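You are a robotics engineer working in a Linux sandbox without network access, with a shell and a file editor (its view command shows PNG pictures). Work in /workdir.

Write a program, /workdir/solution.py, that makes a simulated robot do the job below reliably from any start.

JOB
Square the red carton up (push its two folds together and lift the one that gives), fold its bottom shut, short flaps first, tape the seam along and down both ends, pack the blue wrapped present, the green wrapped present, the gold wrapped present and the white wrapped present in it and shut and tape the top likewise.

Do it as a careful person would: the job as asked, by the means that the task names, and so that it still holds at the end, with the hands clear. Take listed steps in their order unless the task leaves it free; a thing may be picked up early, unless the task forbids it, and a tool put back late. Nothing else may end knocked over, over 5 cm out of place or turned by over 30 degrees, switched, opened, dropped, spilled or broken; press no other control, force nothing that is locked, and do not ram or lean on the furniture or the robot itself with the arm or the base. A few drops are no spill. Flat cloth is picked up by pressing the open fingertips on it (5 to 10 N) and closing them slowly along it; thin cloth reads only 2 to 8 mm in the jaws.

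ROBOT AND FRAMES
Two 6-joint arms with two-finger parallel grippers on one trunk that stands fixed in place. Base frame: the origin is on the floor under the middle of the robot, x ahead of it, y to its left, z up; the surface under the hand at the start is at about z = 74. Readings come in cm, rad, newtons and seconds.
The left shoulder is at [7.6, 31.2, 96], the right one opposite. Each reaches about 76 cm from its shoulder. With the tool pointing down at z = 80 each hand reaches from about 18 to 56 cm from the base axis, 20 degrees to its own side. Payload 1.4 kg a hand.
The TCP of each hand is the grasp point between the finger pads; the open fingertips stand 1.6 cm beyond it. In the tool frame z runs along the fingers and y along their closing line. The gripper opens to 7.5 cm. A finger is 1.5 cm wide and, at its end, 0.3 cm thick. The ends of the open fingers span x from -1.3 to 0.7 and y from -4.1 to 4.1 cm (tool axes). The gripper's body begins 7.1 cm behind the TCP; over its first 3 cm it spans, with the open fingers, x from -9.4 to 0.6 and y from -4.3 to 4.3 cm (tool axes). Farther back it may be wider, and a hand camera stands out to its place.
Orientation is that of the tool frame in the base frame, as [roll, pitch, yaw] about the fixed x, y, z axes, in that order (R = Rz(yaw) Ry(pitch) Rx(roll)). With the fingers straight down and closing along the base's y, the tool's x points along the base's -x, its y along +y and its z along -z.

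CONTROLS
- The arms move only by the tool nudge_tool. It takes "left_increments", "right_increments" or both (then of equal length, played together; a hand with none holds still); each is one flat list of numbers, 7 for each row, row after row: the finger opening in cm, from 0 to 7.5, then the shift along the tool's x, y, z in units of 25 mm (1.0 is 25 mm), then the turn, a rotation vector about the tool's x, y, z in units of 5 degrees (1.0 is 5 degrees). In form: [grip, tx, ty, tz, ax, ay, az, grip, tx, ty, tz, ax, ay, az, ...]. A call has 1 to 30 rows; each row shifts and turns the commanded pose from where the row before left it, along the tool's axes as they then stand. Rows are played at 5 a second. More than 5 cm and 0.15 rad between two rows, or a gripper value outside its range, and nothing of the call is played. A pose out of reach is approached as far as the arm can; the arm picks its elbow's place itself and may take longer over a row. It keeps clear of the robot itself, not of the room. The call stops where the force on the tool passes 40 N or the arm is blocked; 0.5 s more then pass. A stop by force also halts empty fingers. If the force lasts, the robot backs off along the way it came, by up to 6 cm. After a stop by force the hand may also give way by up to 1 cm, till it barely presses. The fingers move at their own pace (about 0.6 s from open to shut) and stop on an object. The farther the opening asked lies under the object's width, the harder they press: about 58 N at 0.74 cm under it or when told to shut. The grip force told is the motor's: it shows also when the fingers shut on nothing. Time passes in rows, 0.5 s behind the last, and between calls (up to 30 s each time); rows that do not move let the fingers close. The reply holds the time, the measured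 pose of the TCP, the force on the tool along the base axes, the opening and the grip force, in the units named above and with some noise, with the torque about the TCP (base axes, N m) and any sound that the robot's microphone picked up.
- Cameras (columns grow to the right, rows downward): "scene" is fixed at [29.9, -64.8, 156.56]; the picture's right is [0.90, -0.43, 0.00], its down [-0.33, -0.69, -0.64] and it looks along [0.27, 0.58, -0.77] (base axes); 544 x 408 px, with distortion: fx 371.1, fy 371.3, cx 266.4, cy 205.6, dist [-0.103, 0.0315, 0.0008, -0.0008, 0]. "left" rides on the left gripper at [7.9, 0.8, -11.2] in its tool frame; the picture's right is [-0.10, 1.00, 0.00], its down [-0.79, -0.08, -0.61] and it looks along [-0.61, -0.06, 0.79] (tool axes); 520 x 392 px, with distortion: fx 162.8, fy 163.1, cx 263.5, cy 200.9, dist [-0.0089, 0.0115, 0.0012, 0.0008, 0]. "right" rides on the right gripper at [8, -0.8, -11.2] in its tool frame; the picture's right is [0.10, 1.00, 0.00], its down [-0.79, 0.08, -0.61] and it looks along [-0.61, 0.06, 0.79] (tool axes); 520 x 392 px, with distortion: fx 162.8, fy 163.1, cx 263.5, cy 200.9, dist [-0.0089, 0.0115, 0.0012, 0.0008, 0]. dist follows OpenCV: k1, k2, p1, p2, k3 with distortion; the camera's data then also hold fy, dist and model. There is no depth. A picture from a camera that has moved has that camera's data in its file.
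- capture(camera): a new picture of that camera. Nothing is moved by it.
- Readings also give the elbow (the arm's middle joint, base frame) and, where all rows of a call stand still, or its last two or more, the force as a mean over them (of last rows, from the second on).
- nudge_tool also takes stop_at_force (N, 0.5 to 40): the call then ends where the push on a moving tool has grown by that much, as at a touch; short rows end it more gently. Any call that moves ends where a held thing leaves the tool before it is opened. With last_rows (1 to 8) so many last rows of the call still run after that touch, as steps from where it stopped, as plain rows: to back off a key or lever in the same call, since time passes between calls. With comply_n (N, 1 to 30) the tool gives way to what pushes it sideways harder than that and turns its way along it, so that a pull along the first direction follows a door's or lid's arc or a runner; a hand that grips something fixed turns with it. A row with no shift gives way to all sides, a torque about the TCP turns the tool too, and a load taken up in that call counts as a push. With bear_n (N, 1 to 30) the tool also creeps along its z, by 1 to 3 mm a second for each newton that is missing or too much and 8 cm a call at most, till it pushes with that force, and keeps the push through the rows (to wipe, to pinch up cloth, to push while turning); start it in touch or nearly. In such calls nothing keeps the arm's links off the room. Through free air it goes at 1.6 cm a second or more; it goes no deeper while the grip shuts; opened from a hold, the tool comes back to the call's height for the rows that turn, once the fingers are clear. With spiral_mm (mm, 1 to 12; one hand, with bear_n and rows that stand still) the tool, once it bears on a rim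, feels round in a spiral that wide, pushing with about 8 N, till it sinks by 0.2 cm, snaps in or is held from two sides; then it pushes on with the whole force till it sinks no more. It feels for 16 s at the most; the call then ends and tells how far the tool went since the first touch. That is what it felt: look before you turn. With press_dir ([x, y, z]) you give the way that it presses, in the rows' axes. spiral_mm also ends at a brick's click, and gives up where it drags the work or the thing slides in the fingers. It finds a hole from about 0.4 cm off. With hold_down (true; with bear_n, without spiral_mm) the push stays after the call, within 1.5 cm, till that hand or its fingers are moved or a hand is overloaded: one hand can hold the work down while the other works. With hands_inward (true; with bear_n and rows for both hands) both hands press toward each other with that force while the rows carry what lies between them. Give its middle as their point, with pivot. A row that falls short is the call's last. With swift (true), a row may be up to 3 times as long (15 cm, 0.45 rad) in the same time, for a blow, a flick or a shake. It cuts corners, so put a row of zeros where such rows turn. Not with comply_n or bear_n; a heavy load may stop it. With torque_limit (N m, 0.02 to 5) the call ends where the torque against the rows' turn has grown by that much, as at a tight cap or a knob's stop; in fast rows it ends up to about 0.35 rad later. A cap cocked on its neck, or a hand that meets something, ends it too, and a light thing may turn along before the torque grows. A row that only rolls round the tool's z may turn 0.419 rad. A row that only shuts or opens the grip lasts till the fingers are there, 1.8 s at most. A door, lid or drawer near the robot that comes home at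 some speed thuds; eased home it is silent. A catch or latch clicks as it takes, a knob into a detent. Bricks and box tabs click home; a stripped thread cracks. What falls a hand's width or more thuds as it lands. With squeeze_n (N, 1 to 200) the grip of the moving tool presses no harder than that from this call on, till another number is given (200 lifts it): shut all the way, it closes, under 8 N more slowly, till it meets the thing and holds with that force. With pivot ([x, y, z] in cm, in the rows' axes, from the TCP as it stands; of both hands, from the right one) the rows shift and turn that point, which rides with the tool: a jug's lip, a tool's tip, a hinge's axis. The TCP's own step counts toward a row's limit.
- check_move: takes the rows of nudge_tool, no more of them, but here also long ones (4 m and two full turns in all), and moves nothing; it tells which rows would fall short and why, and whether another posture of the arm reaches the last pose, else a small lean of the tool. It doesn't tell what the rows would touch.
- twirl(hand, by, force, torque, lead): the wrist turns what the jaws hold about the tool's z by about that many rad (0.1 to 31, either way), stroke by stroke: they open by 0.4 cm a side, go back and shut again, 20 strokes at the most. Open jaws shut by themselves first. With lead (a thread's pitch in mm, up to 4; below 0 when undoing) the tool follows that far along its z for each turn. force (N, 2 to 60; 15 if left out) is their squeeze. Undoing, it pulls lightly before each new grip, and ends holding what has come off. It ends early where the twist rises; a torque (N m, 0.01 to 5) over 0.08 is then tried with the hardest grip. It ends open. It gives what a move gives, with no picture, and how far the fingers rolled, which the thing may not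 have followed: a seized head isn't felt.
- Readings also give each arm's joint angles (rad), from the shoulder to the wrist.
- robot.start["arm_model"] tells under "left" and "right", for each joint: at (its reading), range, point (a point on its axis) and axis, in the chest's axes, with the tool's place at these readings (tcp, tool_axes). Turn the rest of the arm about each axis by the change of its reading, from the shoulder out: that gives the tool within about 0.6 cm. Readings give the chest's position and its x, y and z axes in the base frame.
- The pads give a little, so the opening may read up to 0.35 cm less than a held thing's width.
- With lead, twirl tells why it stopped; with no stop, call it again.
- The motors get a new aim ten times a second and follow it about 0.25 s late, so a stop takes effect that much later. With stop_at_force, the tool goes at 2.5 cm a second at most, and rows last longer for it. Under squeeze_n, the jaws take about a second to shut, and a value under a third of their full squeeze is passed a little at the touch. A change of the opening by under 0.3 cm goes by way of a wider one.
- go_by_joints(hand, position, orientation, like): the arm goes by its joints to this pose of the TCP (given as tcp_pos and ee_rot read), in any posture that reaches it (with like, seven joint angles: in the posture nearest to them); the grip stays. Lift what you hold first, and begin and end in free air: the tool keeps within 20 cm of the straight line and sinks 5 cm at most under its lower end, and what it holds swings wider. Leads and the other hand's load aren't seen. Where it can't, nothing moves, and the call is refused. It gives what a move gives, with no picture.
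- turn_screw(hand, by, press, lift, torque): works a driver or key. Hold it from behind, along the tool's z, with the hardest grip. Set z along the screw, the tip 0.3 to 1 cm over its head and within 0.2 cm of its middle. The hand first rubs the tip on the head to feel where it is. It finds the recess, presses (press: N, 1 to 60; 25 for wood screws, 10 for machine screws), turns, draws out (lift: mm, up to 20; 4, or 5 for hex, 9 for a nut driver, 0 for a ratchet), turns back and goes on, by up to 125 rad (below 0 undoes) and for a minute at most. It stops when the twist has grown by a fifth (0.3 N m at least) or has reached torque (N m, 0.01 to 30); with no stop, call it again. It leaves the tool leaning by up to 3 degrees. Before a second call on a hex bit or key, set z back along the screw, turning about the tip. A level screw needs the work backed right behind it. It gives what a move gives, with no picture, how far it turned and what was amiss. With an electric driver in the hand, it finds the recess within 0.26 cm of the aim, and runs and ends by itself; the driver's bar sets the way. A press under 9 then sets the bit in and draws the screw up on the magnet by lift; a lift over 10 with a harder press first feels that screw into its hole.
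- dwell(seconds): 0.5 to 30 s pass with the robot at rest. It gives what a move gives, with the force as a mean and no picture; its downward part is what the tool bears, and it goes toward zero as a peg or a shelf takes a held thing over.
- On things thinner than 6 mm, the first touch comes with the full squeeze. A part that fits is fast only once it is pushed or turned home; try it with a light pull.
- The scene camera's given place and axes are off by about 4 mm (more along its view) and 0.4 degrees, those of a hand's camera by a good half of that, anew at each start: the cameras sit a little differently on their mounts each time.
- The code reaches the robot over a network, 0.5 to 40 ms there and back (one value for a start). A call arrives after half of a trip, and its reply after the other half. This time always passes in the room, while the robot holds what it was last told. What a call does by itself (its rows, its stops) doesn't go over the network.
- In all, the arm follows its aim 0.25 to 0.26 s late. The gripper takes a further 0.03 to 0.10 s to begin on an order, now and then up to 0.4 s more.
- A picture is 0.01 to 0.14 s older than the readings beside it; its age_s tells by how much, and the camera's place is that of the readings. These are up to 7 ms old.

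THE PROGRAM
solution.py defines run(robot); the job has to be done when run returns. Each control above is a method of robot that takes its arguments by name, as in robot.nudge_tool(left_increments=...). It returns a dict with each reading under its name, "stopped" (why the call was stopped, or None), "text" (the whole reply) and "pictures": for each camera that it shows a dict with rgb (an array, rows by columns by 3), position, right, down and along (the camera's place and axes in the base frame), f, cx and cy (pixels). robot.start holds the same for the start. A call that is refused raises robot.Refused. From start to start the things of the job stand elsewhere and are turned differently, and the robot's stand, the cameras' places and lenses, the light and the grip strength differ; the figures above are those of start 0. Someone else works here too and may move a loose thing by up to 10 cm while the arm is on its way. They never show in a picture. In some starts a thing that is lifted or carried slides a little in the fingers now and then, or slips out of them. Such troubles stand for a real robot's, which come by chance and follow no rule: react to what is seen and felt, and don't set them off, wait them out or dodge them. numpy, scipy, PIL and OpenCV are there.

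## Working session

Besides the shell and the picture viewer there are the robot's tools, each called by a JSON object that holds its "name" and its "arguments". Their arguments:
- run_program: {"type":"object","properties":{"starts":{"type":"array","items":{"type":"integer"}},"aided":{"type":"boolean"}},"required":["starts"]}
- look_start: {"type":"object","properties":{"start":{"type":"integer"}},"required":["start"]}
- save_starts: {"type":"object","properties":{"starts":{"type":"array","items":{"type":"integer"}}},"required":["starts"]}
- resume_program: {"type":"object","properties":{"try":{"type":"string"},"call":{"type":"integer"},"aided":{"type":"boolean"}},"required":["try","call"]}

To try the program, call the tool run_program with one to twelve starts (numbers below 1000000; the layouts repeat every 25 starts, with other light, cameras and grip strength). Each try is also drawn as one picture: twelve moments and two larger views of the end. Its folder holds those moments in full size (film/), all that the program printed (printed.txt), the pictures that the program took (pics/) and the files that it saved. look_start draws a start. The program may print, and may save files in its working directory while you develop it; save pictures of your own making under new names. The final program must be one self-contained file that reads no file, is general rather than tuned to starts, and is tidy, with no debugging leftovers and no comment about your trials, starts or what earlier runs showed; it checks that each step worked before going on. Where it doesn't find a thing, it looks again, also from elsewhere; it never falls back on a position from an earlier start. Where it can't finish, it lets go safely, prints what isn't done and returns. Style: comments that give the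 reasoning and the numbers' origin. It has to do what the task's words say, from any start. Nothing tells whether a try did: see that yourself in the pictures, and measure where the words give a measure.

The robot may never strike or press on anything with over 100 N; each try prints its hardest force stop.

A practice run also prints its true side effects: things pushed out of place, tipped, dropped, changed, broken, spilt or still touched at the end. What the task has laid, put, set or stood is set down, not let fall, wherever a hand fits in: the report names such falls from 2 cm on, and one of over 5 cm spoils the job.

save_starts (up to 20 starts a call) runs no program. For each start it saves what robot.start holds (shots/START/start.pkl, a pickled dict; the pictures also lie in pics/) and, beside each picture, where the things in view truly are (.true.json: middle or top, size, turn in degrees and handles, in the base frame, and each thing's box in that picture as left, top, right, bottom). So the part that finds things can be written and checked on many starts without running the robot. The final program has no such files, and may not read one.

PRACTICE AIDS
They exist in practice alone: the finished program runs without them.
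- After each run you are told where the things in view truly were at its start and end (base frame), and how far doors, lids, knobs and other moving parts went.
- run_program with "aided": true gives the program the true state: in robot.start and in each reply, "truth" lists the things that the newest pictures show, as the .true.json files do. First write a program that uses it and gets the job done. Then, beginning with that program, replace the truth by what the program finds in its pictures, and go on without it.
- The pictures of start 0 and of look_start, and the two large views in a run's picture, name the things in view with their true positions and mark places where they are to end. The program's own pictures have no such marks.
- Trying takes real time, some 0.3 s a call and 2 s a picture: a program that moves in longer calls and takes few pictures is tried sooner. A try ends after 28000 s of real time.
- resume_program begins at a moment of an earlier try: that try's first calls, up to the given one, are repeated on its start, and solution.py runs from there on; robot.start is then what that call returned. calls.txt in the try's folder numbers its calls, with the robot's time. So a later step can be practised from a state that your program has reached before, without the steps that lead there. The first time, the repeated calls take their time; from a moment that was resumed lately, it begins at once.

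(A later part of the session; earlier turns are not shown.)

View /workdir/view/a.jpg

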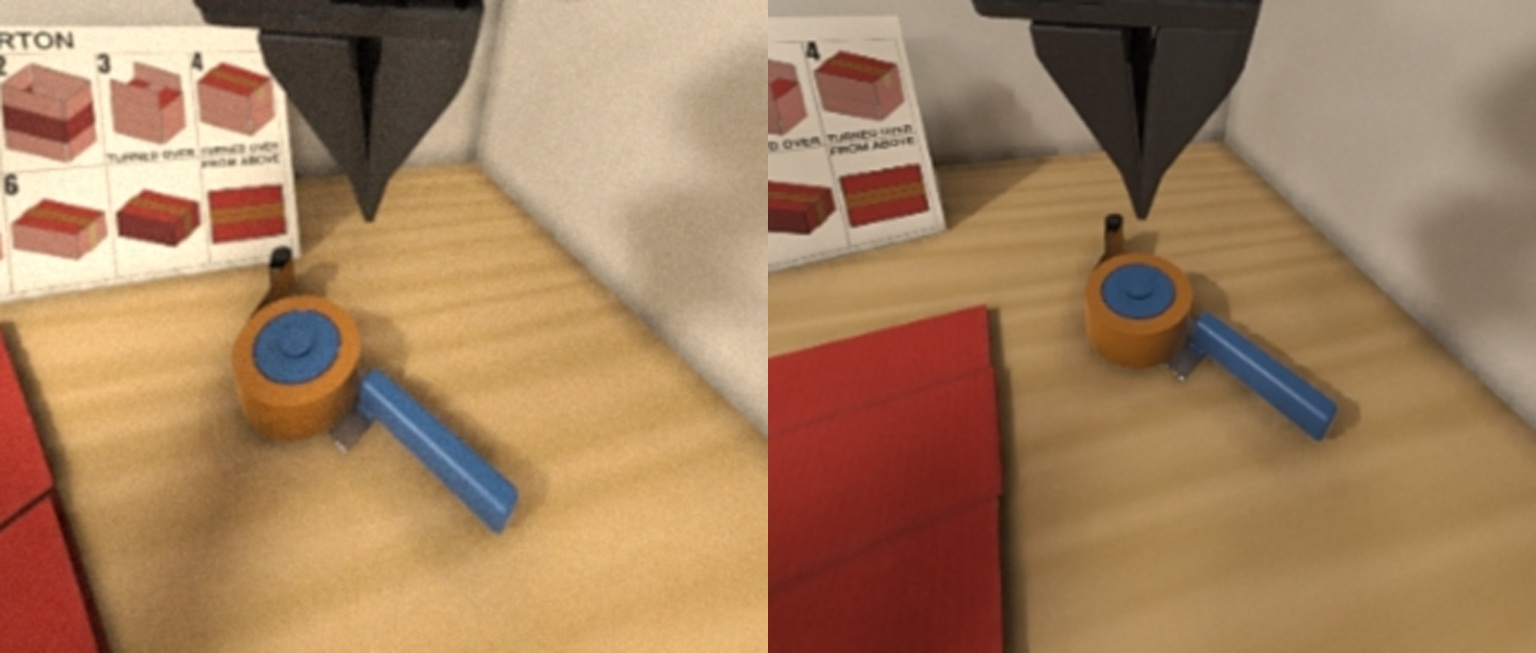

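```bash
cd /workdir; ls; ls src tools old; wc -l src/*.py; cat src/a_geom.py
```

```text
old
pics
runs
shots
solution.py
src
start0
tools
view
old:
base0.py
e1.py
exp_tape.py
flaps.py
shut.py
sq.py
src_before_filter
turn.py

src:
a_geom.py
b_arm.py
c_see.py
d_job.py
dev.py
e_square.py
exp.py
f_shut.py

tools:
calfit.py
calib.py
cam.py
dry.py
dry_patch.py
last.sh
lay.py
logs.sh
mk.sh
mont.py
off.py
rec.py
sheet.py
spots.py
vis.py
   97 src/a_geom.py
  303 src/b_arm.py
  328 src/c_see.py
  237 src/d_job.py
   78 src/dev.py
  250 src/e_square.py
    2 src/exp.py
  181 src/f_shut.py
 1476 total
import itertools
from collections import namedtuple

import cv2
import numpy as np
from scipy.linalg import block_diag
from scipy.ndimage import generate_binary_structure, map_coordinates, minimum_filter
from scipy.spatial import cKDTree
from scipy.spatial.transform import Rotation

# Lengths are in cm, forces in N, angles in degrees unless they are joint angles.
X, Y, Z = np.eye(3)
O = np.zeros(3)


class Trouble(Exception):
    """A step did not work."""


# ---------------------------------------------------------------- geometry
# The helpers take arrays of angles too, so that many poses are judged at once.

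def col(v):
    return np.asarray(v, float)[..., None]


def norm(v):
    return np.linalg.norm(v, axis=-1)


def unit(v):
    return np.asarray(v, float) / col(norm(v))


def cos(a):
    return np.cos(np.radians(a))


def sin(a):
    return np.sin(np.radians(a))


def az(a):
    """Level unit vector at this azimuth."""
    return X * col(cos(a)) + Y * col(sin(a))


def azimuth(v):
    return np.degrees(np.arctan2(v[..., 1], v[..., 0]))


def wrap(a, period=360):
    return (a + period / 2) % period - period / 2


def mix(a, b, t):
    return a + (b - a) * np.clip(t, 0, 1)


def rot(axis, angle):
    v = np.asarray(axis) * col(np.radians(angle))
    return Rotation.from_rotvec(v.reshape(-1, 3)).as_matrix().reshape(v.shape + (3,))


def rotvec(R):
    return Rotation.from_matrix(R).as_rotvec(degrees=True)


def frame(z, x):
    """Tool axes with the fingers along z and the flat side turned towards x."""
    z, x = np.broadcast_arrays(unit(z), x)
    x = unit(x - z * col((x * z).sum(-1)))
    return np.stack([x, np.cross(z, x), z], -1)


def aim(heading, dip, roll=0):
    """Tool axes: fingers towards heading and dipping, flat side and camera below."""
    f, c, s = az(heading), col(cos(dip)), col(sin(dip))
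    z, x = f * c - Z * s, -f * s - Z * c
    return frame(z, x * col(cos(roll)) + np.cross(z, x) * col(sin(roll)))


def grid(*axes):
    return np.array(list(itertools.product(*axes)), float)


class Box:
    def __init__(self, centre, axes, size):
        self.centre, self.axes, self.half = np.array(centre, float), axes, np.array(size, float) / 2

    def distance(self, points):
        """Negative inside."""
        d = abs((points - self.centre) @ self.axes) - self.half
        return norm(np.maximum(d, 0)) + np.minimum(d.max(-1), 0)

    def corners(self):
        return self.centre + grid(*[(-1, 1)] * 3) * self.half @ self.axes.T
```

```bash
cd /workdir; cat src/b_arm.py
```

```text
# ---------------------------------------------------------------- the arms
# Link lengths and joint ranges are those of the robot's arm model.
BASE_X, BASE_Y, BASE_Z, SHOULDER, UPPER, FORE, CRANK, WRIST = 6, 30, 96, 2, 26.4, 24.5, 6, 7.4
TCP = np.array([4.4, 0, 16.63])          # from the wrist's centre, in tool axes
RANGE = np.array([[-2.58, 3.02], [-1.54, 2.06], [.03, 3.05], [-1.536, 1.536], [.035, 3.107], [-2.06, 2.06]])
STIFFNESS = np.array([80, 80, 80, 10, 10, 10]) * 100.0   # N cm/rad, from the give under load
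FRICTION = np.array([60, 60, 60, 7, 7, 7.0])             # N cm
TIP = np.array([0, 0, 1.6])
CAMERA = np.array([8, 0, -11.2])
OPEN = 7.5
# The robot's own plate, mast and arm bases, with the 1 cm that its controller keeps from them.
STAND = [Box(centre, np.eye(3), size) for centre, size in (
    ([4, 0, 83], [26, 92, 8]), ([-5, 0, 125], [7, 7, 80]), ([6, 30, 93], [10, 10, 14]), ([6, -30, 93], [10, 10, 14]))]

# Where the tool's working point shall be, the tool's axes, the opening, and the force to exert there.
Aim = namedtuple('Aim', 'x R grip force', defaults=(None, None, None, O))


def inverse(side, p, R, zero=0):
    """Joint angles for a TCP pose, counted from zero, and how far (rad) they are from their limits."""
    x, z = R[..., 0], R[..., 2]
    w = p - R @ TCP - [BASE_X, side * BASE_Y, BASE_Z]
    psi = azimuth(w)
    out, left = az(psi), az(psi + 90)
    yaw = np.arcsin(np.clip((z * left).sum(-1), -1, 1))
    dip = np.arctan2(-z[..., 2], (z * out).sum(-1))
    under = -col(np.sin(dip)) * out - col(np.cos(dip)) * Z
    roll = np.arctan2((np.cross(under, x) * z).sum(-1), (under * x).sum(-1))
    a, h = (w * out).sum(-1) - SHOULDER - WRIST * np.cos(dip), w[..., 2] + WRIST * np.sin(dip)
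    span, fore = np.hypot(a, h), np.hypot(FORE, CRANK)
    bend = np.arccos(np.clip((span ** 2 - UPPER ** 2 - fore ** 2) / (2 * UPPER * fore), -1, 1))
    lean = np.arctan2(a, h) - np.arctan2(fore * np.sin(bend), UPPER + fore * np.cos(bend))
    elbow = bend + np.arctan2(CRANK, FORE)
    q = np.stack([-side * np.radians(psi), lean, elbow, dip - lean - elbow + np.pi / 2,
                  np.pi / 2 + side * yaw, -side * roll], -1) - zero
    margin = np.minimum(q - RANGE[:, 0], RANGE[:, 1] - q).min(-1)
    return q, np.minimum(margin, (UPPER + fore - span) / 10)


def forward(side, q):
    """TCP, tool axes, and a point on each joint's axis with that axis."""
    q = np.degrees(np.moveaxis(q, -1, 0))
    out, left = az(-side * q[0]), az(90 - side * q[0])

    def leaning(a):
        return out * col(sin(a)) + Z * col(cos(a))

    base = 0 * out + [BASE_X, side * BASE_Y, BASE_Z]
    shoulder = base + SHOULDER * out
    elbow = shoulder + UPPER * leaning(q[1])
    pitch = elbow + FORE * leaning(q[1] + q[2]) + CRANK * leaning(q[1] + q[2] - 90)
    ahead, over = leaning(q[1:4].sum(0)), leaning(q[1:4].sum(0) - 90)
    wrist = pitch + WRIST * ahead
    z = ahead * col(sin(q[4])) - side * left * col(cos(q[4]))
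    R = frame(z, -over * col(cos(q[5])) + side * np.cross(z, over) * col(sin(q[5])))
    return (wrist + R @ TCP, R, np.stack([base, shoulder, elbow, pitch, wrist, wrist], -2),
            np.stack([0 * z - side * Z, left, left, left, side * over, -side * z], -2))


def hand_balls(gap):
    """The gripper as balls (x, y, z, radius) in tool axes."""
    h = gap / 2
    finger = [(.1, h + .15, 1.1, .55), (-.3, h + .4, -.6, 1), (-.6, h + 1, -3.6, 1.3), (-3.2, h + 1, -3.6, 1.3),
              (-6.5, h + 1.1, -6, 1.4), (-1, 2.7, -8.4, 1.8), (-7.8, 2.7, -8.4, 1.8)]
    body = [(-4.4, 0, -10, 3.6), (-4.4, 0, -13.5, 3.6), (-4.4, 0, -17, 4), (3.5, 0, -12, 1.2), (8.6, 0, -11.8, 2)]
    return np.array([(x, s * y, z, r) for x, y, z, r in finger for s in (1, -1)] + body)


class Arm:
    def __init__(self, bot, name, side):
        self.bot, self.name, self.side = bot, name, side
        self.at = TIP                     # the working point, in tool axes
        self.load = (0, O)                # weight carried and its place, in tool axes
        self.held = np.zeros((0, 4))      # what is carried, as balls in tool axes
        self.grip = min(OPEN, self.gap())
        self.zero, self.offset = np.zeros(6), O      # how far the joints and the arm's base are off their readings
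        self.rest()

    def gap(self):
        return self.bot.state[self.name + '_finger_gap']

    def reading(self):
        state = self.bot.state
        return (np.array(state[self.name + '_tcp_pos'], float),
                Rotation.from_euler('xyz', state[self.name + '_ee_rot']).as_matrix())

    def bearing(self, p):
        return azimuth(p - [BASE_X, self.side * BASE_Y, 0])

    def angles(self, p, R):
        """What the joints read at a true pose, and their margin."""
        return inverse(self.side, p - self.offset, R, self.zero)

    def true(self, q):
        p, R = forward(self.side, q + self.zero)[:2]
        return p + self.offset, R

    def pose(self):
        return self.true(inverse(self.side, *self.reading())[0])

    def correct(self, zero, offset):
        """Takes on the errors that pictures have shown. The hand stays where it is."""
        q = self.angles(self.p, self.R)[0]
        self.zero, self.offset = zero, offset
        self.p, self.R = self.true(q)

    def rest(self):
        """At the start and after a stop the command is the measured pose."""
        self.command, self.force = self.reading(), O
        self.p, self.R = self.pose()

    def point(self):
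        p, R = self.pose()
        return p + R @ self.at

    def aimed(self):
        return self.p + self.R @ self.at

    def joints(self):
        return inverse(self.side, self.p, self.R)[0]

    def levers(self, q, at):
        p, R, points, axes = forward(self.side, q)
        return np.cross(axes, p + R @ at - points)

    def weight_torque(self, q):
        return self.levers(q, self.load[1]) @ Z * self.load[0]

    def pushing(self):
        """The force that the working point exerts, from how far the soft joints lag (good to 1 N)."""
        q = inverse(self.side, *self.reading())[0]
        torque = (inverse(self.side, *self.command)[0] - q) * STIFFNESS - self.weight_torque(q)
        return np.linalg.lstsq(self.levers(q, self.at) / col(FRICTION), torque / FRICTION, rcond=None)[0]

    def balls(self, q, gap):
        """Centres and radii of balls that cover the arm, the hand and what it holds."""
        p, R, points, axes = forward(self.side, q)
        hand = np.vstack([hand_balls(gap), self.held])
        shoulder, elbow, pitch, wrist = (points[..., i, :] for i in (1, 2, 3, 4))
        over = self.side * axes[..., 4, :]
        crank = 4.5 * unit(np.cross(pitch - elbow, axes[..., 2, :]))
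        links = [(wrist + 5.8 * over, 4), (pitch, 4.6), (elbow, 5.5), (mix(shoulder, elbow, .6), 4.5)]
        links += [(mix(elbow + crank, pitch, t), 4) for t in (.1, .33, .55, .78)]
        centres = np.concatenate([p[..., None, :] + hand[:, :3] @ np.swapaxes(R, -1, -2),
                                  np.stack([c for c, _ in links], -2)], -2)
        return centres, np.r_[hand[:, 3], [r for _, r in links]]

    def row(self, p, R, grip, force):
        """One row. The joints are springs, so the command leads the aim by what force and load bend them."""
        q, margin = self.angles(p, R)
        if margin < -.15:
            raise Trouble('the %s hand cannot reach %s' % (self.name, p.round()))
        lead = (self.levers(q, self.at) @ force + self.weight_torque(q)) / STIFFNESS
        p1, R1 = forward(self.side, np.clip(q + lead, RANGE[:, 0] + .01, RANGE[:, 1] - .01))[:2]
        p0, R0 = self.command
        shift, turn = R0.T @ (p1 - p0), rotvec(R0.T @ R1)
        allowed = 1 / max(1, norm(shift) / 4.9, norm(turn) / 8.5)
        shift, turn = shift * allowed, turn * allowed
        self.command = p0 + R0 @ shift, R0 @ rot(turn, 1)
        self.p, self.R, self.grip, self.force = p, R, grip, force
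        return [float(v) for v in (grip, *shift / 2.5, *turn / 5)]

    def move(self, x=None, R=None, grip=None, force=O, step=3., **options):
        return self.bot.move({self: [Aim(x, R, grip, force)]}, step, **options)

    def shift(self, by, **options):
        return self.move(self.aimed() + by, **options)


class Bot:
    """Both arms, and the things that they have to keep clear of."""

    def __init__(self, robot):
        self.robot, self.state = robot, robot.start
        self.left, self.right = Arm(self, 'left', 1), Arm(self, 'right', -1)
        self.table = 74.
        self.things = {}
        self.random = np.random.default_rng(0)

    def other(self, arm):
        return self.right if arm is self.left else self.left

    def play(self, steps, **options):
        """Plays (TCP, axes, opening, force) steps. Tells whether they ran to their end."""
        for k in range(0, len(next(iter(steps.values()))), 30):
            rows = {arm.name + '_increments': [v for step in own[k:k + 30] for v in arm.row(*step)]
                    for arm, own in steps.items()}
            self.state = self.robot.nudge_tool(**rows, **options)
            if self.state['stopped'] or 'out of reach' in self.state['text']:
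                self.left.rest()
                self.right.rest()
                return False
        return True

    def wait(self, seconds):
        self.state = {**self.state, **self.robot.dwell(seconds=seconds)}

    def move(self, aims, step=3., **options):
        """Straight lines through the aims, with the hands in time; step is the way per row."""
        steps = {arm: [(arm.p, arm.R, arm.grip, arm.force)] for arm in aims}
        for leg in zip(*aims.values()):
            ends, count = [], 1
            for arm, goal in zip(aims, leg):
                p0, R0, grip0, force0 = steps[arm][-1]
                x0 = p0 + R0 @ arm.at
                x, R, grip, force = (old if new is None else new
                                     for old, new in zip((x0, R0, grip0, force0), Aim(*goal)))
                turn = rotvec(R0.T @ R)
                count = max(count, norm(x - x0) / step, norm(x - R @ arm.at - p0) / step,
                            norm(turn) / min(7, 3.5 * step), norm(force - force0) / (2.5 * step))
                ends.append((arm, x0, x, R0, turn, grip, force0, force))
            for t in np.linspace(0, 1, int(np.ceil(count)) + 1)[1:]:
                for arm, x0, x, R0, turn, grip, force0, force in ends:
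                    R = R0 @ rot(turn, t)
                    steps[arm].append((mix(x0, x, t) - R @ arm.at, R, grip, mix(force0, force, t)))
        return self.play({arm: own[1:] for arm, own in steps.items()}, **options)

    def boxes(self, ignore=()):
        return [box for name, boxes in self.things.items() if name not in ignore for box in boxes]

    def clearance(self, arm, q, gap, ignore=()):
        """The least distance of the arm from the table, the things and the other arm."""
        centres, radii = arm.balls(q, gap)
        free = centres[..., 2] - self.table
        for box in self.boxes(ignore) + STAND:
            free = np.minimum(free, box.distance(centres))
        if 'arm' not in ignore:
            other = self.other(arm)
            for centre, radius in zip(*other.balls(other.joints(), other.grip)):
                free = np.minimum(free, norm(centres - centre) - radius)
        return (free - radii).min(-1)

    def route(self, arm, goal, gap):
        """Joint angles of a free way, straight or else by one or two other postures, and the room that it keeps."""
        start = arm.joints()
        ends = self.clearance(arm, np.array([start, goal]), gap)
        t = np.linspace(0, 1, 17)[:, None]

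        def slack(a, b, room):
            # Close to its ends the way may be as tight as they are.
            q = a[..., None, :] + (b - a)[..., None, :] * t
            wanted = np.minimum(ends[0] - .3 + 2 * room * norm(q - start), ends[1] - .3 + 2 * room * norm(q - goal))
            return (self.clearance(arm, q, gap) - np.minimum(room, wanted)).min(-1)

        if slack(start, goal, 3) >= 0:
            return [start, goal], 3
        # First tried are the hand drawn back or lifted from either end, then postures at random.
        p, R = forward(arm.side, np.array([start, goal]))[:2]
        off = grid((0, 5, 10), (0, 5, 10, 16), (0, 8))[:, None]
        p = p + off[..., 1:2] * Z - off[..., :1] * R[..., 2] + off[..., 2:] * arm.side * Y
        drawn = inverse(arm.side, p, np.broadcast_to(R, p.shape + (3,)))[0].reshape(-1, 6)
        # 3 cm cover the lag of an arm at full speed.
        for count, spread, room in ((0, 0, 3), (300, .25, 3), (0, 0, 1.3), (400, .3, 1.3), (600, .6, 1.3), (600, .4, .5)):
            via = np.vstack([drawn, mix(start, goal, self.random.random((count, 1))) + self.random.normal(0, spread, (count, 6))])
            via = via[((via > RANGE[:, 0] + [0, 0, .7, .1, .1, .1]) & (via < RANGE[:, 1] - [0, 0, .3, .1, .1, .1])).all(1)]
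            via = via[(norm(inverse(arm.side, *forward(arm.side, via)[:2])[0] - via) < .01) & (self.clearance(arm, via, gap) > room)]
            first, last = via[slack(start, via, room) >= 0], via[slack(via, goal, room) >= 0]
            pairs = [(a, b) for a in first for b in last]
            pairs.sort(key=lambda ab: norm(ab[0] - start) + 1.2 * norm(ab[1] - ab[0]) + norm(goal - ab[1]))
            for a, b in pairs[:60]:
                if slack(a, b, room) >= 0:
                    return [start, a, b, goal], room
        raise Trouble('no free way for the %s hand' % arm.name)

    def travel(self, arm, x, R, grip=None):
        """Takes the working point to x through free air."""
        grip = arm.grip if grip is None else grip
        goal = inverse(arm.side, x - R @ arm.at, R)[0]
        if arm.angles(x - R @ arm.at, R)[1] < -.08:
            raise Trouble('the %s hand cannot reach %s' % (arm.name, np.round(x)))
        for _ in range(2):
            way, room = self.route(arm, goal, max(grip, arm.gap()))
            steps = []
            for a, b in zip(way, way[1:]):
                p, R = forward(arm.side, mix(a, b, col(np.linspace(0, 1, 11))))[:2]
                count = 10 * max(norm(np.diff(p, axis=0)).max() / (.8 + room), abs(b - a)[3:].sum() / 1.6,
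                                 norm(rotvec(R[1:] @ np.swapaxes(R[:-1], 1, 2))).max() / 7.3)
                steps += [(*forward(arm.side, mix(a, b, t))[:2], grip, O)
                          for t in np.linspace(0, 1, int(count) + 2)[1:]]
            if self.play({arm: steps}):
                return
        raise Trouble('the %s hand was stopped on its way' % arm.name)

    def rate(self, arm, poses, gap, ignore=(), room=2.):
        """Rates many ways at once: 1 where all poses keep 0.25 rad from the joints' limits and this room, 0 at none."""
        score = 1.
        for x, R, *_ in poses:
            p, R = np.broadcast_arrays(col(x - R @ arm.at), R)
            score = np.minimum(score, arm.angles(p[..., 0], R)[1] / .25)
            alive = score > -.5
            q = inverse(arm.side, p[alive, :, 0], R[alive])[0]
            score[alive] = np.minimum(score[alive], self.clearance(arm, q, gap, ignore) / room)
        return score

    def choose(self, arm, options, poses, gap, ignore=(), cost=0, room=2.):
        """The best of the options. poses(*option) lists points and axes; it is first called with all at once."""
        score = self.rate(arm, poses(*options.T), gap, ignore, room)
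        best = np.argmax(score - cost)
        if score[best] < -.3:
            raise Trouble('no room or reach for the %s hand' % arm.name)
        return options[best]
```

```bash
cd /workdir; cat src/c_see.py
```

```text
# ---------------------------------------------------------------- seeing

# Tints against the table (see View), and how far from each a pixel still counts for it.
COLOURS = dict(table=(0, 0, -.03, .2), red=(.85, .2, 0, .55), blue=(-.25, .85, -.15, .6), green=(-.7, .1, -.1, .5),
               gold=(-.05, -.28, .06, .27), white=(-.17, .3, .1, .25), steel=(-.6, .8, -.1, .45), orange=(.22, -.4, -.05, .32))


class View:
    """A picture without its lens distortion, and the camera that took it."""

    def __init__(self, picture, pivot=None):
        self.arm = None
        self.focal = np.array([picture['f'], picture.get('fy', picture['f'])])
        self.middle = np.array([picture['cx'], picture['cy']])
        K = np.array([[self.focal[0], 0, self.middle[0]], [0, self.focal[1], self.middle[1]], [0, 0, 1]])
        dist = np.array(picture.get('dist', np.zeros(5)), float)
        rgb = np.ascontiguousarray(picture['rgb'])
        self.rgb = cv2.undistort(rgb, K, dist).astype(np.float32)
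        self.open = cv2.undistort(np.full(rgb.shape[:2], 255, np.uint8), K, dist) == 255
        self.place = np.array(picture['position'], float)
        self.axes = np.column_stack([picture[k] for k in ('right', 'down', 'along')])
        # The camera is off its reading by a shift and a turn about the pivot, and these depend on the robot's errors.
        self.pivot = self.place if pivot is None else pivot
        self.error, self.depends = np.zeros(6), None
        # Colours as log ratios to green, which shade does not change.
        logs = np.log(cv2.GaussianBlur(self.rgb, (0, 0), .7) + 2)
        self.red, self.blue, self.light = logs[..., 0] - logs[..., 1], logs[..., 2] - logs[..., 1], np.exp(logs.max(-1))
        # The bright wood of the table is the reference against colour cast and exposure.
        colour = np.stack([self.red, self.blue, .3 * logs.max(-1)], -1)
        wood = colour[self.open & (abs(self.red - .25) < .15) & (abs(self.blue + .45) < .15) & (self.light > 100)]
        self.tint = colour - (np.median(wood, 0) if len(wood) > 2000 else [.25, -.45, 1.52])

    def camera(self, error=None):
        error = self.error if error is None else error
        turn = rot(error[3:], 1)
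        return self.pivot + error[:3] + turn @ (self.place - self.pivot), turn @ self.axes

    def project(self, points, error=None):
        place, axes = self.camera(error)
        local = (points - place) @ axes
        return self.middle + self.focal * local[..., :2] / np.maximum(local[..., 2:], 1e-3)

    def rays(self, pixels):
        flat = (pixels - self.middle) / self.focal
        return np.concatenate([flat, np.ones_like(flat[..., :1])], -1) @ self.camera()[1].T

    def on_level(self, pixels, z):
        place, rays = self.camera()[0], self.rays(pixels)
        return place + rays * (z - place[2]) / np.minimum(rays[..., 2:], -1e-3)

    def read(self, image, pixels):
        """The image at these pixels; zero outside."""
        u, v = np.moveaxis(np.clip(pixels + 1.5, 0, np.array(image.shape[1::-1]) + 1).astype(int), -1, 0)
        return np.pad(image, [(1, 1)] * 2 + [(0, 0)] * (image.ndim - 2))[v, u]

    def cover(self, centres, radii):
        """Leaves out what these balls may hide."""
        place = self.camera()[0]
        small = np.moveaxis(np.mgrid[:self.open.shape[0]:4, :self.open.shape[1]:4][::-1], 0, -1) + 1.5
        way = norm(centres - place)
        hidden = (unit(self.rays(small)) @ (centres - place).T > np.sqrt(np.maximum(way ** 2 - radii ** 2, 0))).any(-1)
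        self.open &= ~np.kron(hidden, np.ones((4, 4), bool))[:self.open.shape[0], :self.open.shape[1]]

    def hide(self, points, by=2):
        """Leaves out the convex hull of these points."""
        place, axes = self.camera()
        if ((points - place) @ axes[:, 2]).min() > .5:
            hull = cv2.convexHull(self.project(points).round().astype(np.int32))
            self.open &= ~grow(cv2.fillConvexPoly(np.zeros(self.open.shape, np.uint8), hull, 1), by)

    def likeness(self, name):
        """From 1 at this colour down to -1 well away from it; 0 where the view is not open."""
        *colour, radius = COLOURS[name]
        return np.clip(2 - 2 * norm(self.tint - colour) / radius, -1, 1) * self.open

    def carton_mask(self):
        """Red, without ribbons and the small pictures on the leaflet."""
        _, labels, stats, _ = cv2.connectedComponentsWithStats(grow(shrink(self.red > .8, 1), 1).astype(np.uint8))
        areas = np.r_[0, stats[1:, cv2.CC_STAT_AREA]]
        return (areas > .12 * areas.max())[labels]

    def border(self, mask):
        """Points on the border of a mask, set onto the steepest change of colour, with their outward normals."""
        v, u = np.nonzero(mask & ~shrink(mask, 1) & shrink(self.open, 3))
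        soft = cv2.GaussianBlur(mask.astype(np.float32), (0, 0), 1.8)
        normals = -unit(np.stack([np.gradient(soft, axis=a)[v, u] for a in (1, 0)], -1) + 1e-9)
        steps = np.arange(-2, 4.1, .5)
        line = np.stack([u, v], -1)[:, None] + normals[:, None] * col(steps)
        colours = np.stack([map_coordinates(self.rgb[..., c], line.T[::-1], order=1, mode='nearest').T for c in range(3)], -1)
        change = norm(np.diff(colours, axis=1)) ** 3 + 1e-9
        return line[:, 0] + normals * col(change @ (steps[:-1] + 2.25) / change.sum(1)), normals


def shrink(mask, by):
    return cv2.erode(mask.astype(np.uint8), np.ones((2 * by + 1,) * 2), borderValue=0) > 0


def grow(mask, by):
    return cv2.dilate(mask.astype(np.uint8), np.ones((2 * by + 1,) * 2)) > 0


def hits(solid, origin, rays):
    """Which rays meet a solid: boxes given as centres, axes and half sizes."""
    centres, axes, half = solid
    start, way = np.einsum('bi,bij->bj', origin - centres, axes), np.einsum('ni,bij->nbj', rays, axes) + 1e-12
    near, far = (-start - np.sign(way) * half) / way, (-start + np.sign(way) * half) / way
    return (np.maximum(near.max(-1), 0) < far.min(-1)).any(-1)


def edge_marks(solid, spacing):
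    """Marks along the boxes' edges: which box, where in it (-1 to 1), and along which of its axes."""
    marks = []
    for box, half in enumerate(solid[2]):
        for axis in np.nonzero(half > .5)[0]:
            count = int(2 * half[axis] / spacing) + 1
            marks += [(box, *np.roll([(2 * k + 1) / count - 1, a, b], axis), axis)
                      for k in range(count) for a in (-1, 1) for b in (-1, 1)]
    marks = np.array(marks)
    return marks[:, 0].astype(int), marks[:, 1:4], marks[:, 4].astype(int)


def marked(solid, box, where):
    return solid[0][box] + np.einsum('nij,nj->ni', solid[1][box], where * solid[2][box])


def outline(view, solid, marks):
    """The marks that lie on the solid's outline in open parts of the picture, with their outward normals."""
    box, where, axis = marks
    points, place = marked(solid, box, where), view.camera()[0]
    pixels = view.project(points)
    seen = np.nonzero(view.read(view.open, pixels))[0]
    along = view.project(points + .05 * solid[1][box, :, axis])[seen] - pixels[seen]
    normals = unit(along[:, ::-1] * [1, -1] + 1e-12)
    sides = [hits(solid, place, view.rays(pixels[seen] + s * normals)) for s in (-.4, .4)]
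    edge = sides[0] != sides[1]
    return seen[edge], (normals * col(2. * sides[0] - 1))[edge]


def fit(shape, guess, doubt, views, borders, errors, spacing=1.2, reach=14):
    """Fits the outline of shape(numbers), and the cameras' errors, to borders in the pictures.

    errors: what is known of the latter, as mean and covariance.
    Returns the numbers, the share of the outline that has found a border, and the errors anew.
    """
    guess, doubt = np.array(guess, float), np.array(doubt, float)
    free = np.nonzero(doubt)[0]
    numbers, marks = guess.copy(), edge_marks(shape(guess), spacing)
    trust = block_diag(np.diag(1 / doubt[free]), np.linalg.inv(np.linalg.cholesky(errors[1])))
    before = np.r_[guess[free], errors[0]]
    now = before.copy()
    # A border that runs across the outline counts as 40 pixels away.
    trees = [cKDTree(np.c_[points, 28 * normals]) for points, normals in borders]
    for scale in np.r_[np.geomspace(reach, 1.5, 9), 1.5, 1.5]:
        solid = shape(numbers)
        varied = [shape(numbers + .02 * np.eye(len(guess))[k]) for k in free]
        rows, misses, found, shown = [trust], [trust @ (before - now)], 0, 0
        for k, (view, (points, _), tree) in enumerate(zip(views, borders, trees)):
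            view.error = now[len(free) + 6 * k:][:6]
            on, normals = outline(view, solid, marks)
            shown += len(on)
            if len(on) == 0 or len(points) == 0:
                continue
            box, where = marks[0][on], marks[1][on]
            spots = marked(solid, box, where)
            pixels = view.project(spots)
            gap = points[tree.query(np.c_[pixels, 28 * normals])[1]] - pixels
            moved = np.tile(pixels, (len(now), 1, 1))
            for j, other in enumerate(varied):
                moved[j] = view.project(marked(other, box, where))
            for j in range(6):
                moved[len(free) + 6 * k + j] = view.project(spots, view.error + .02 * np.eye(6)[j])
            # Neighbouring marks err alike, so each counts as good to only three times the scale.
            weight = 1 / (1 + (norm(gap) / (1.5 * scale)) ** 2) / (2 * scale ** .5)
            rows.append(((moved - pixels) * normals).sum(-1).T / .02 * col(weight))
            misses.append((gap * normals).sum(-1) * weight)
            found += (norm(gap) < 2.5).sum()
        rows = np.vstack(rows)
        covariance = np.linalg.inv(rows.T @ rows)
        now = now + covariance @ rows.T @ np.concatenate(misses)
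        numbers[free] = now[:len(free)]
    # A guess that puts the outline out of sight gets no credit for it.
    return numbers, found / (shown + 10), (now[len(free):], covariance[len(free):, len(free):])


def patch(middle, first, second, colour, spacing=.7):
    """Marks (place, normal, colour, area) on a rectangle with these half sides; it faces first x second."""
    counts = [int(2 * norm(side) / spacing) + 1 for side in (first, second)]
    spots = grid(*[(2 * np.arange(n) + 1) / n - 1 for n in counts]) @ [first, second] + middle
    facing = np.cross(first, second)
    return [(*spot, *unit(facing), list(COLOURS).index(colour), 4 * norm(facing) / len(spots)) for spot in spots]


def locate(views, marks, poses, table):
    """The pose (x, y, yaw) on the table, near one of those given, at which coloured marks suit the pictures best."""
    marks = np.random.default_rng(0).permutation(np.array(marks))
    used, colour = np.unique(marks[:, 6].astype(int), return_inverse=True)
    sharp = [np.stack([view.likeness(list(COLOURS)[k]) for k in used], -1).astype(np.float32) for view in views]
    soft = [cv2.GaussianBlur(likeness, (0, 0), 1.2).reshape(likeness.shape) for likeness in sharp]

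    def scores(poses, maps, some=slice(None)):
        turns, total = np.swapaxes(rot(Z, poses[:, 2]), 1, 2), 0
        points = marks[some, :3] @ turns + np.c_[poses[:, :2], np.full(len(poses), table)][:, None]
        for view, likeness in zip(views, maps):
            # A mark counts by the area that it shows to the camera.
            shown = np.maximum(((marks[some, 3:6] @ turns) * unit(view.camera()[0] - points)).sum(-1), 0) * marks[some, 7]
            found = np.take_along_axis(view.read(likeness, view.project(points)), colour[some][None, :, None], -1)
            kinds = np.eye(len(used))[colour[some]]
            sums, areas = (shown * found[..., 0]) @ kinds, shown @ kinds + 1e-9
            # One colour alone is not enough: much in the room is plain white.
            total += sums.sum(-1) / areas.sum(-1) + .5 * np.minimum((sums / areas).min(-1) + .3, 0)
        return total / len(views)

    poses = poses[np.argsort(-scores(poses, soft, slice(48)))[:600]]
    for step, keep in ((.5, 12), (.3, 6), (.15, 3), (.08, 1)):
        best = poses[np.argsort(-scores(poses, soft))[:keep]]
        poses = (best[:, None] + step * grid(*[(-1, 0, 1)] * 2, (-10, -5, 0, 5, 10))).reshape(-1, 3)
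    final = scores(poses, sharp)
    return poses[final.argmax()], final.max()


def table_edge(views, inner, outwards):
    """How far the table goes on from a row of points on it: to the first change of tint all along the row, or out of sight."""
    ways, change, seen = np.arange(0, 30, .25), 0, 0
    for view in views:
        pixels = view.project(inner + col(ways)[:, None] * outwards)
        tints, known = view.read(view.tint, pixels), view.read(view.open, pixels)
        known = known[4:] & known[:-4]
        # The grain changes the tint by about 0.05, the edge by over 0.15 even against a wooden floor.
        change += (np.minimum(norm(tints[4:] - tints[:-4]) / .15, 1) * known).sum(1)
        seen += known.sum(1)
    share = change / (seen + 8)
    first = np.argmax(share > .68)
    return ways[2 + first + share[first:first + 5].argmax()] if share.max() > .68 else ways[np.argmin(seen > 8)]


# ---------------------------------------------------------------- the things
# Size, wrapping and ribbon, in the order in which the job names them.
PRESENTS = dict(blue=((11.5, 5.2, 3.8), 'gold'), green=((8.5, 5.5, 4), 'red'),
                gold=((7, 5, 3.4), 'blue'), white=((7.5, 5.4, 4), 'red'))
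RIBBON = .9
LEAFLET = np.array([19.3, 42, 26.5])     # it stands like a tent, with its ridge over the middle
# The gun from the middle of its handle: x towards the roller, y towards the roll, z across.
ROLL, ROLLER, GUN_HALF = np.array([12.4, 2.45, 0]), np.array([23.4, -3.3, 0]), 2.9
HANDLE, HUB = np.array([6, 1.05, 1.0]), 3.65


def present_marks(name):
    size, ribbon = PRESENTS[name]
    a, b, c = np.diag(size) / 2
    marks = []
    # The ribbon crosses on the top and runs down the middle of each side. It is thin, so it counts double.
    for middle, u, v in ((2 * c, a, b), (c + a, b, c), (c - a, -b, c), (c + b, -a, c), (c - b, a, c)):
        du, dv = unit(u) * RIBBON / 2, unit(v) * RIBBON / 2 * (v is b)
        marks += 2 * (patch(middle, du, v, ribbon, 1) + (patch(middle, u, dv, ribbon, 1) if v is b else []))
        for i, j in grid((-1, 1), (-1, 1)):
            marks += patch(middle + i * (u + du) / 2 + j * (v + dv) / 2, (u - du) / 2, (v - dv) / 2, name, .9)
    return marks


def gun_marks():
    top = 2 * GUN_HALF * Z
    return (patch(Z * (GUN_HALF + HANDLE[2]) + X, X * HANDLE[0], Y * HANDLE[1], 'steel', 1) * 2
            + patch(ROLL + top, 2.6 * X, 2.6 * Y, 'steel', 1)
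            + [m for a in range(0, 360, 20) for m in patch(ROLL + top + 4.6 * az(a), .6 * X, .6 * Y, 'orange', 2)])


def leaflet_marks():
    """The white margin along its lower edge, the reddest pictures above that, and table before and beside it."""
    up, half = unit(LEAFLET * [.5, 0, 1]), LEAFLET[1] / 2 * Y
    return (patch(1.2 * up, up, half, 'white', 1) + patch(-.9 * X, .8 * X, half, 'table', 1)
            + [m for y in (-5.3, -15.8) for m in patch(7.3 * up + y * Y, 2.2 * up, 2.8 * Y, 'red', 1) * 2]
            + [m for s in (1, -1) for m in patch(s * (half + 1.5 * Y) + .5 * X, .5 * X, 1.5 * Y, 'table', 1) * 4])


# ---------------------------------------------------------------- the carton
# Inner half length and width, half heights of the long and the short walls, flap and board, as on the carton.
LONG, SHORT, WALLS, FLAP, BOARD = 11., 8., (5.05, 4.7), 8., .35
STANDING, ON_LONG_WALL, ON_SHORT_WALL = np.eye(3), rot(X, 90), rot(Y, 90)


def carton_solid(numbers, stance, table):
    """The twelve boards. numbers: x, y, yaw, the angle between the walls, four upper and four lower flaps.

    The walls and flaps go round from the long one at -y by way of the short one at +x.
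    """
    corners = col([-1, 1, 1, -1]) * LONG * X + col([-1, -1, 1, 1]) * SHORT * az(numbers[3])
    along = unit(np.roll(corners, -1, 0) - corners)
    out, length, height = np.cross(along, Z), np.tile([LONG, SHORT], 2), np.tile(WALLS, 2)
    middle = corners + along * col(length) + out * BOARD / 2
    centres, ups = [middle], [np.tile(Z, (4, 1))]
    for end, angles in ((Z, numbers[4:8]), (-Z, numbers[8:12])):
        ups.append(end * col(cos(angles)) - out * col(sin(angles)))
        centres.append(middle + end * col(height) + ups[-1] * FLAP / 2)
    ups, along = np.vstack(ups), np.tile(along, (3, 1))
    turn = rot(Z, numbers[2]) @ stance
    centres, axes = np.vstack(centres) @ turn.T, turn @ np.stack([along, np.cross(ups, along), ups], -1)
    half = np.c_[np.r_[length, length - .25, length - .25], [BOARD / 2] * 12, np.r_[height, [FLAP / 2] * 8]]
    lowest = (centres[:, 2] - (abs(axes[:, 2]) * half).sum(-1)).min()
    return centres + [numbers[0], numbers[1], table - lowest], axes, half


class Carton:
    def __init__(self, numbers, stance, table):
        self.numbers, self.stance, self.table = np.array(numbers, float), stance, table
        self.solid = carton_solid(self.numbers, stance, table)
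        self.centre, self.yaw, self.rack = self.solid[0][:4].mean(0), self.numbers[2], self.numbers[3]
        self.upper, self.axes = self.numbers[4:8], rot(Z, self.yaw) @ stance
        self.rim = self.centre + WALLS[0] * Z

    def changed(self, pose=None, rack=None, upper=None, lower=None, stance=None):
        numbers = self.numbers.copy()
        for where, new in ((slice(0, 3), pose), (3, rack), (slice(4, 8), upper), (slice(8, 12), lower)):
            if new is not None:
                numbers[where] = new
        return Carton(numbers, self.stance if stance is None else stance, self.table)

    def at(self, along=0, across=0, above=0):
        """A point from the middle of the standing carton's rim: along the seam, to its left, and upwards."""
        return self.rim + az(self.yaw) * col(along) + az(self.yaw + 90) * col(across) + Z * col(above)

    def boards(self):
        return [Box(centre, axes, 2 * half) for centre, axes, half in zip(*self.solid)]

    def bounds(self):
        corners = (np.vstack([board.corners() for board in self.boards()]) - self.centre) @ self.axes
        return Box(self.centre + self.axes @ (corners.min(0) + corners.max(0)) / 2, self.axes, np.ptp(corners, axis=0))
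```

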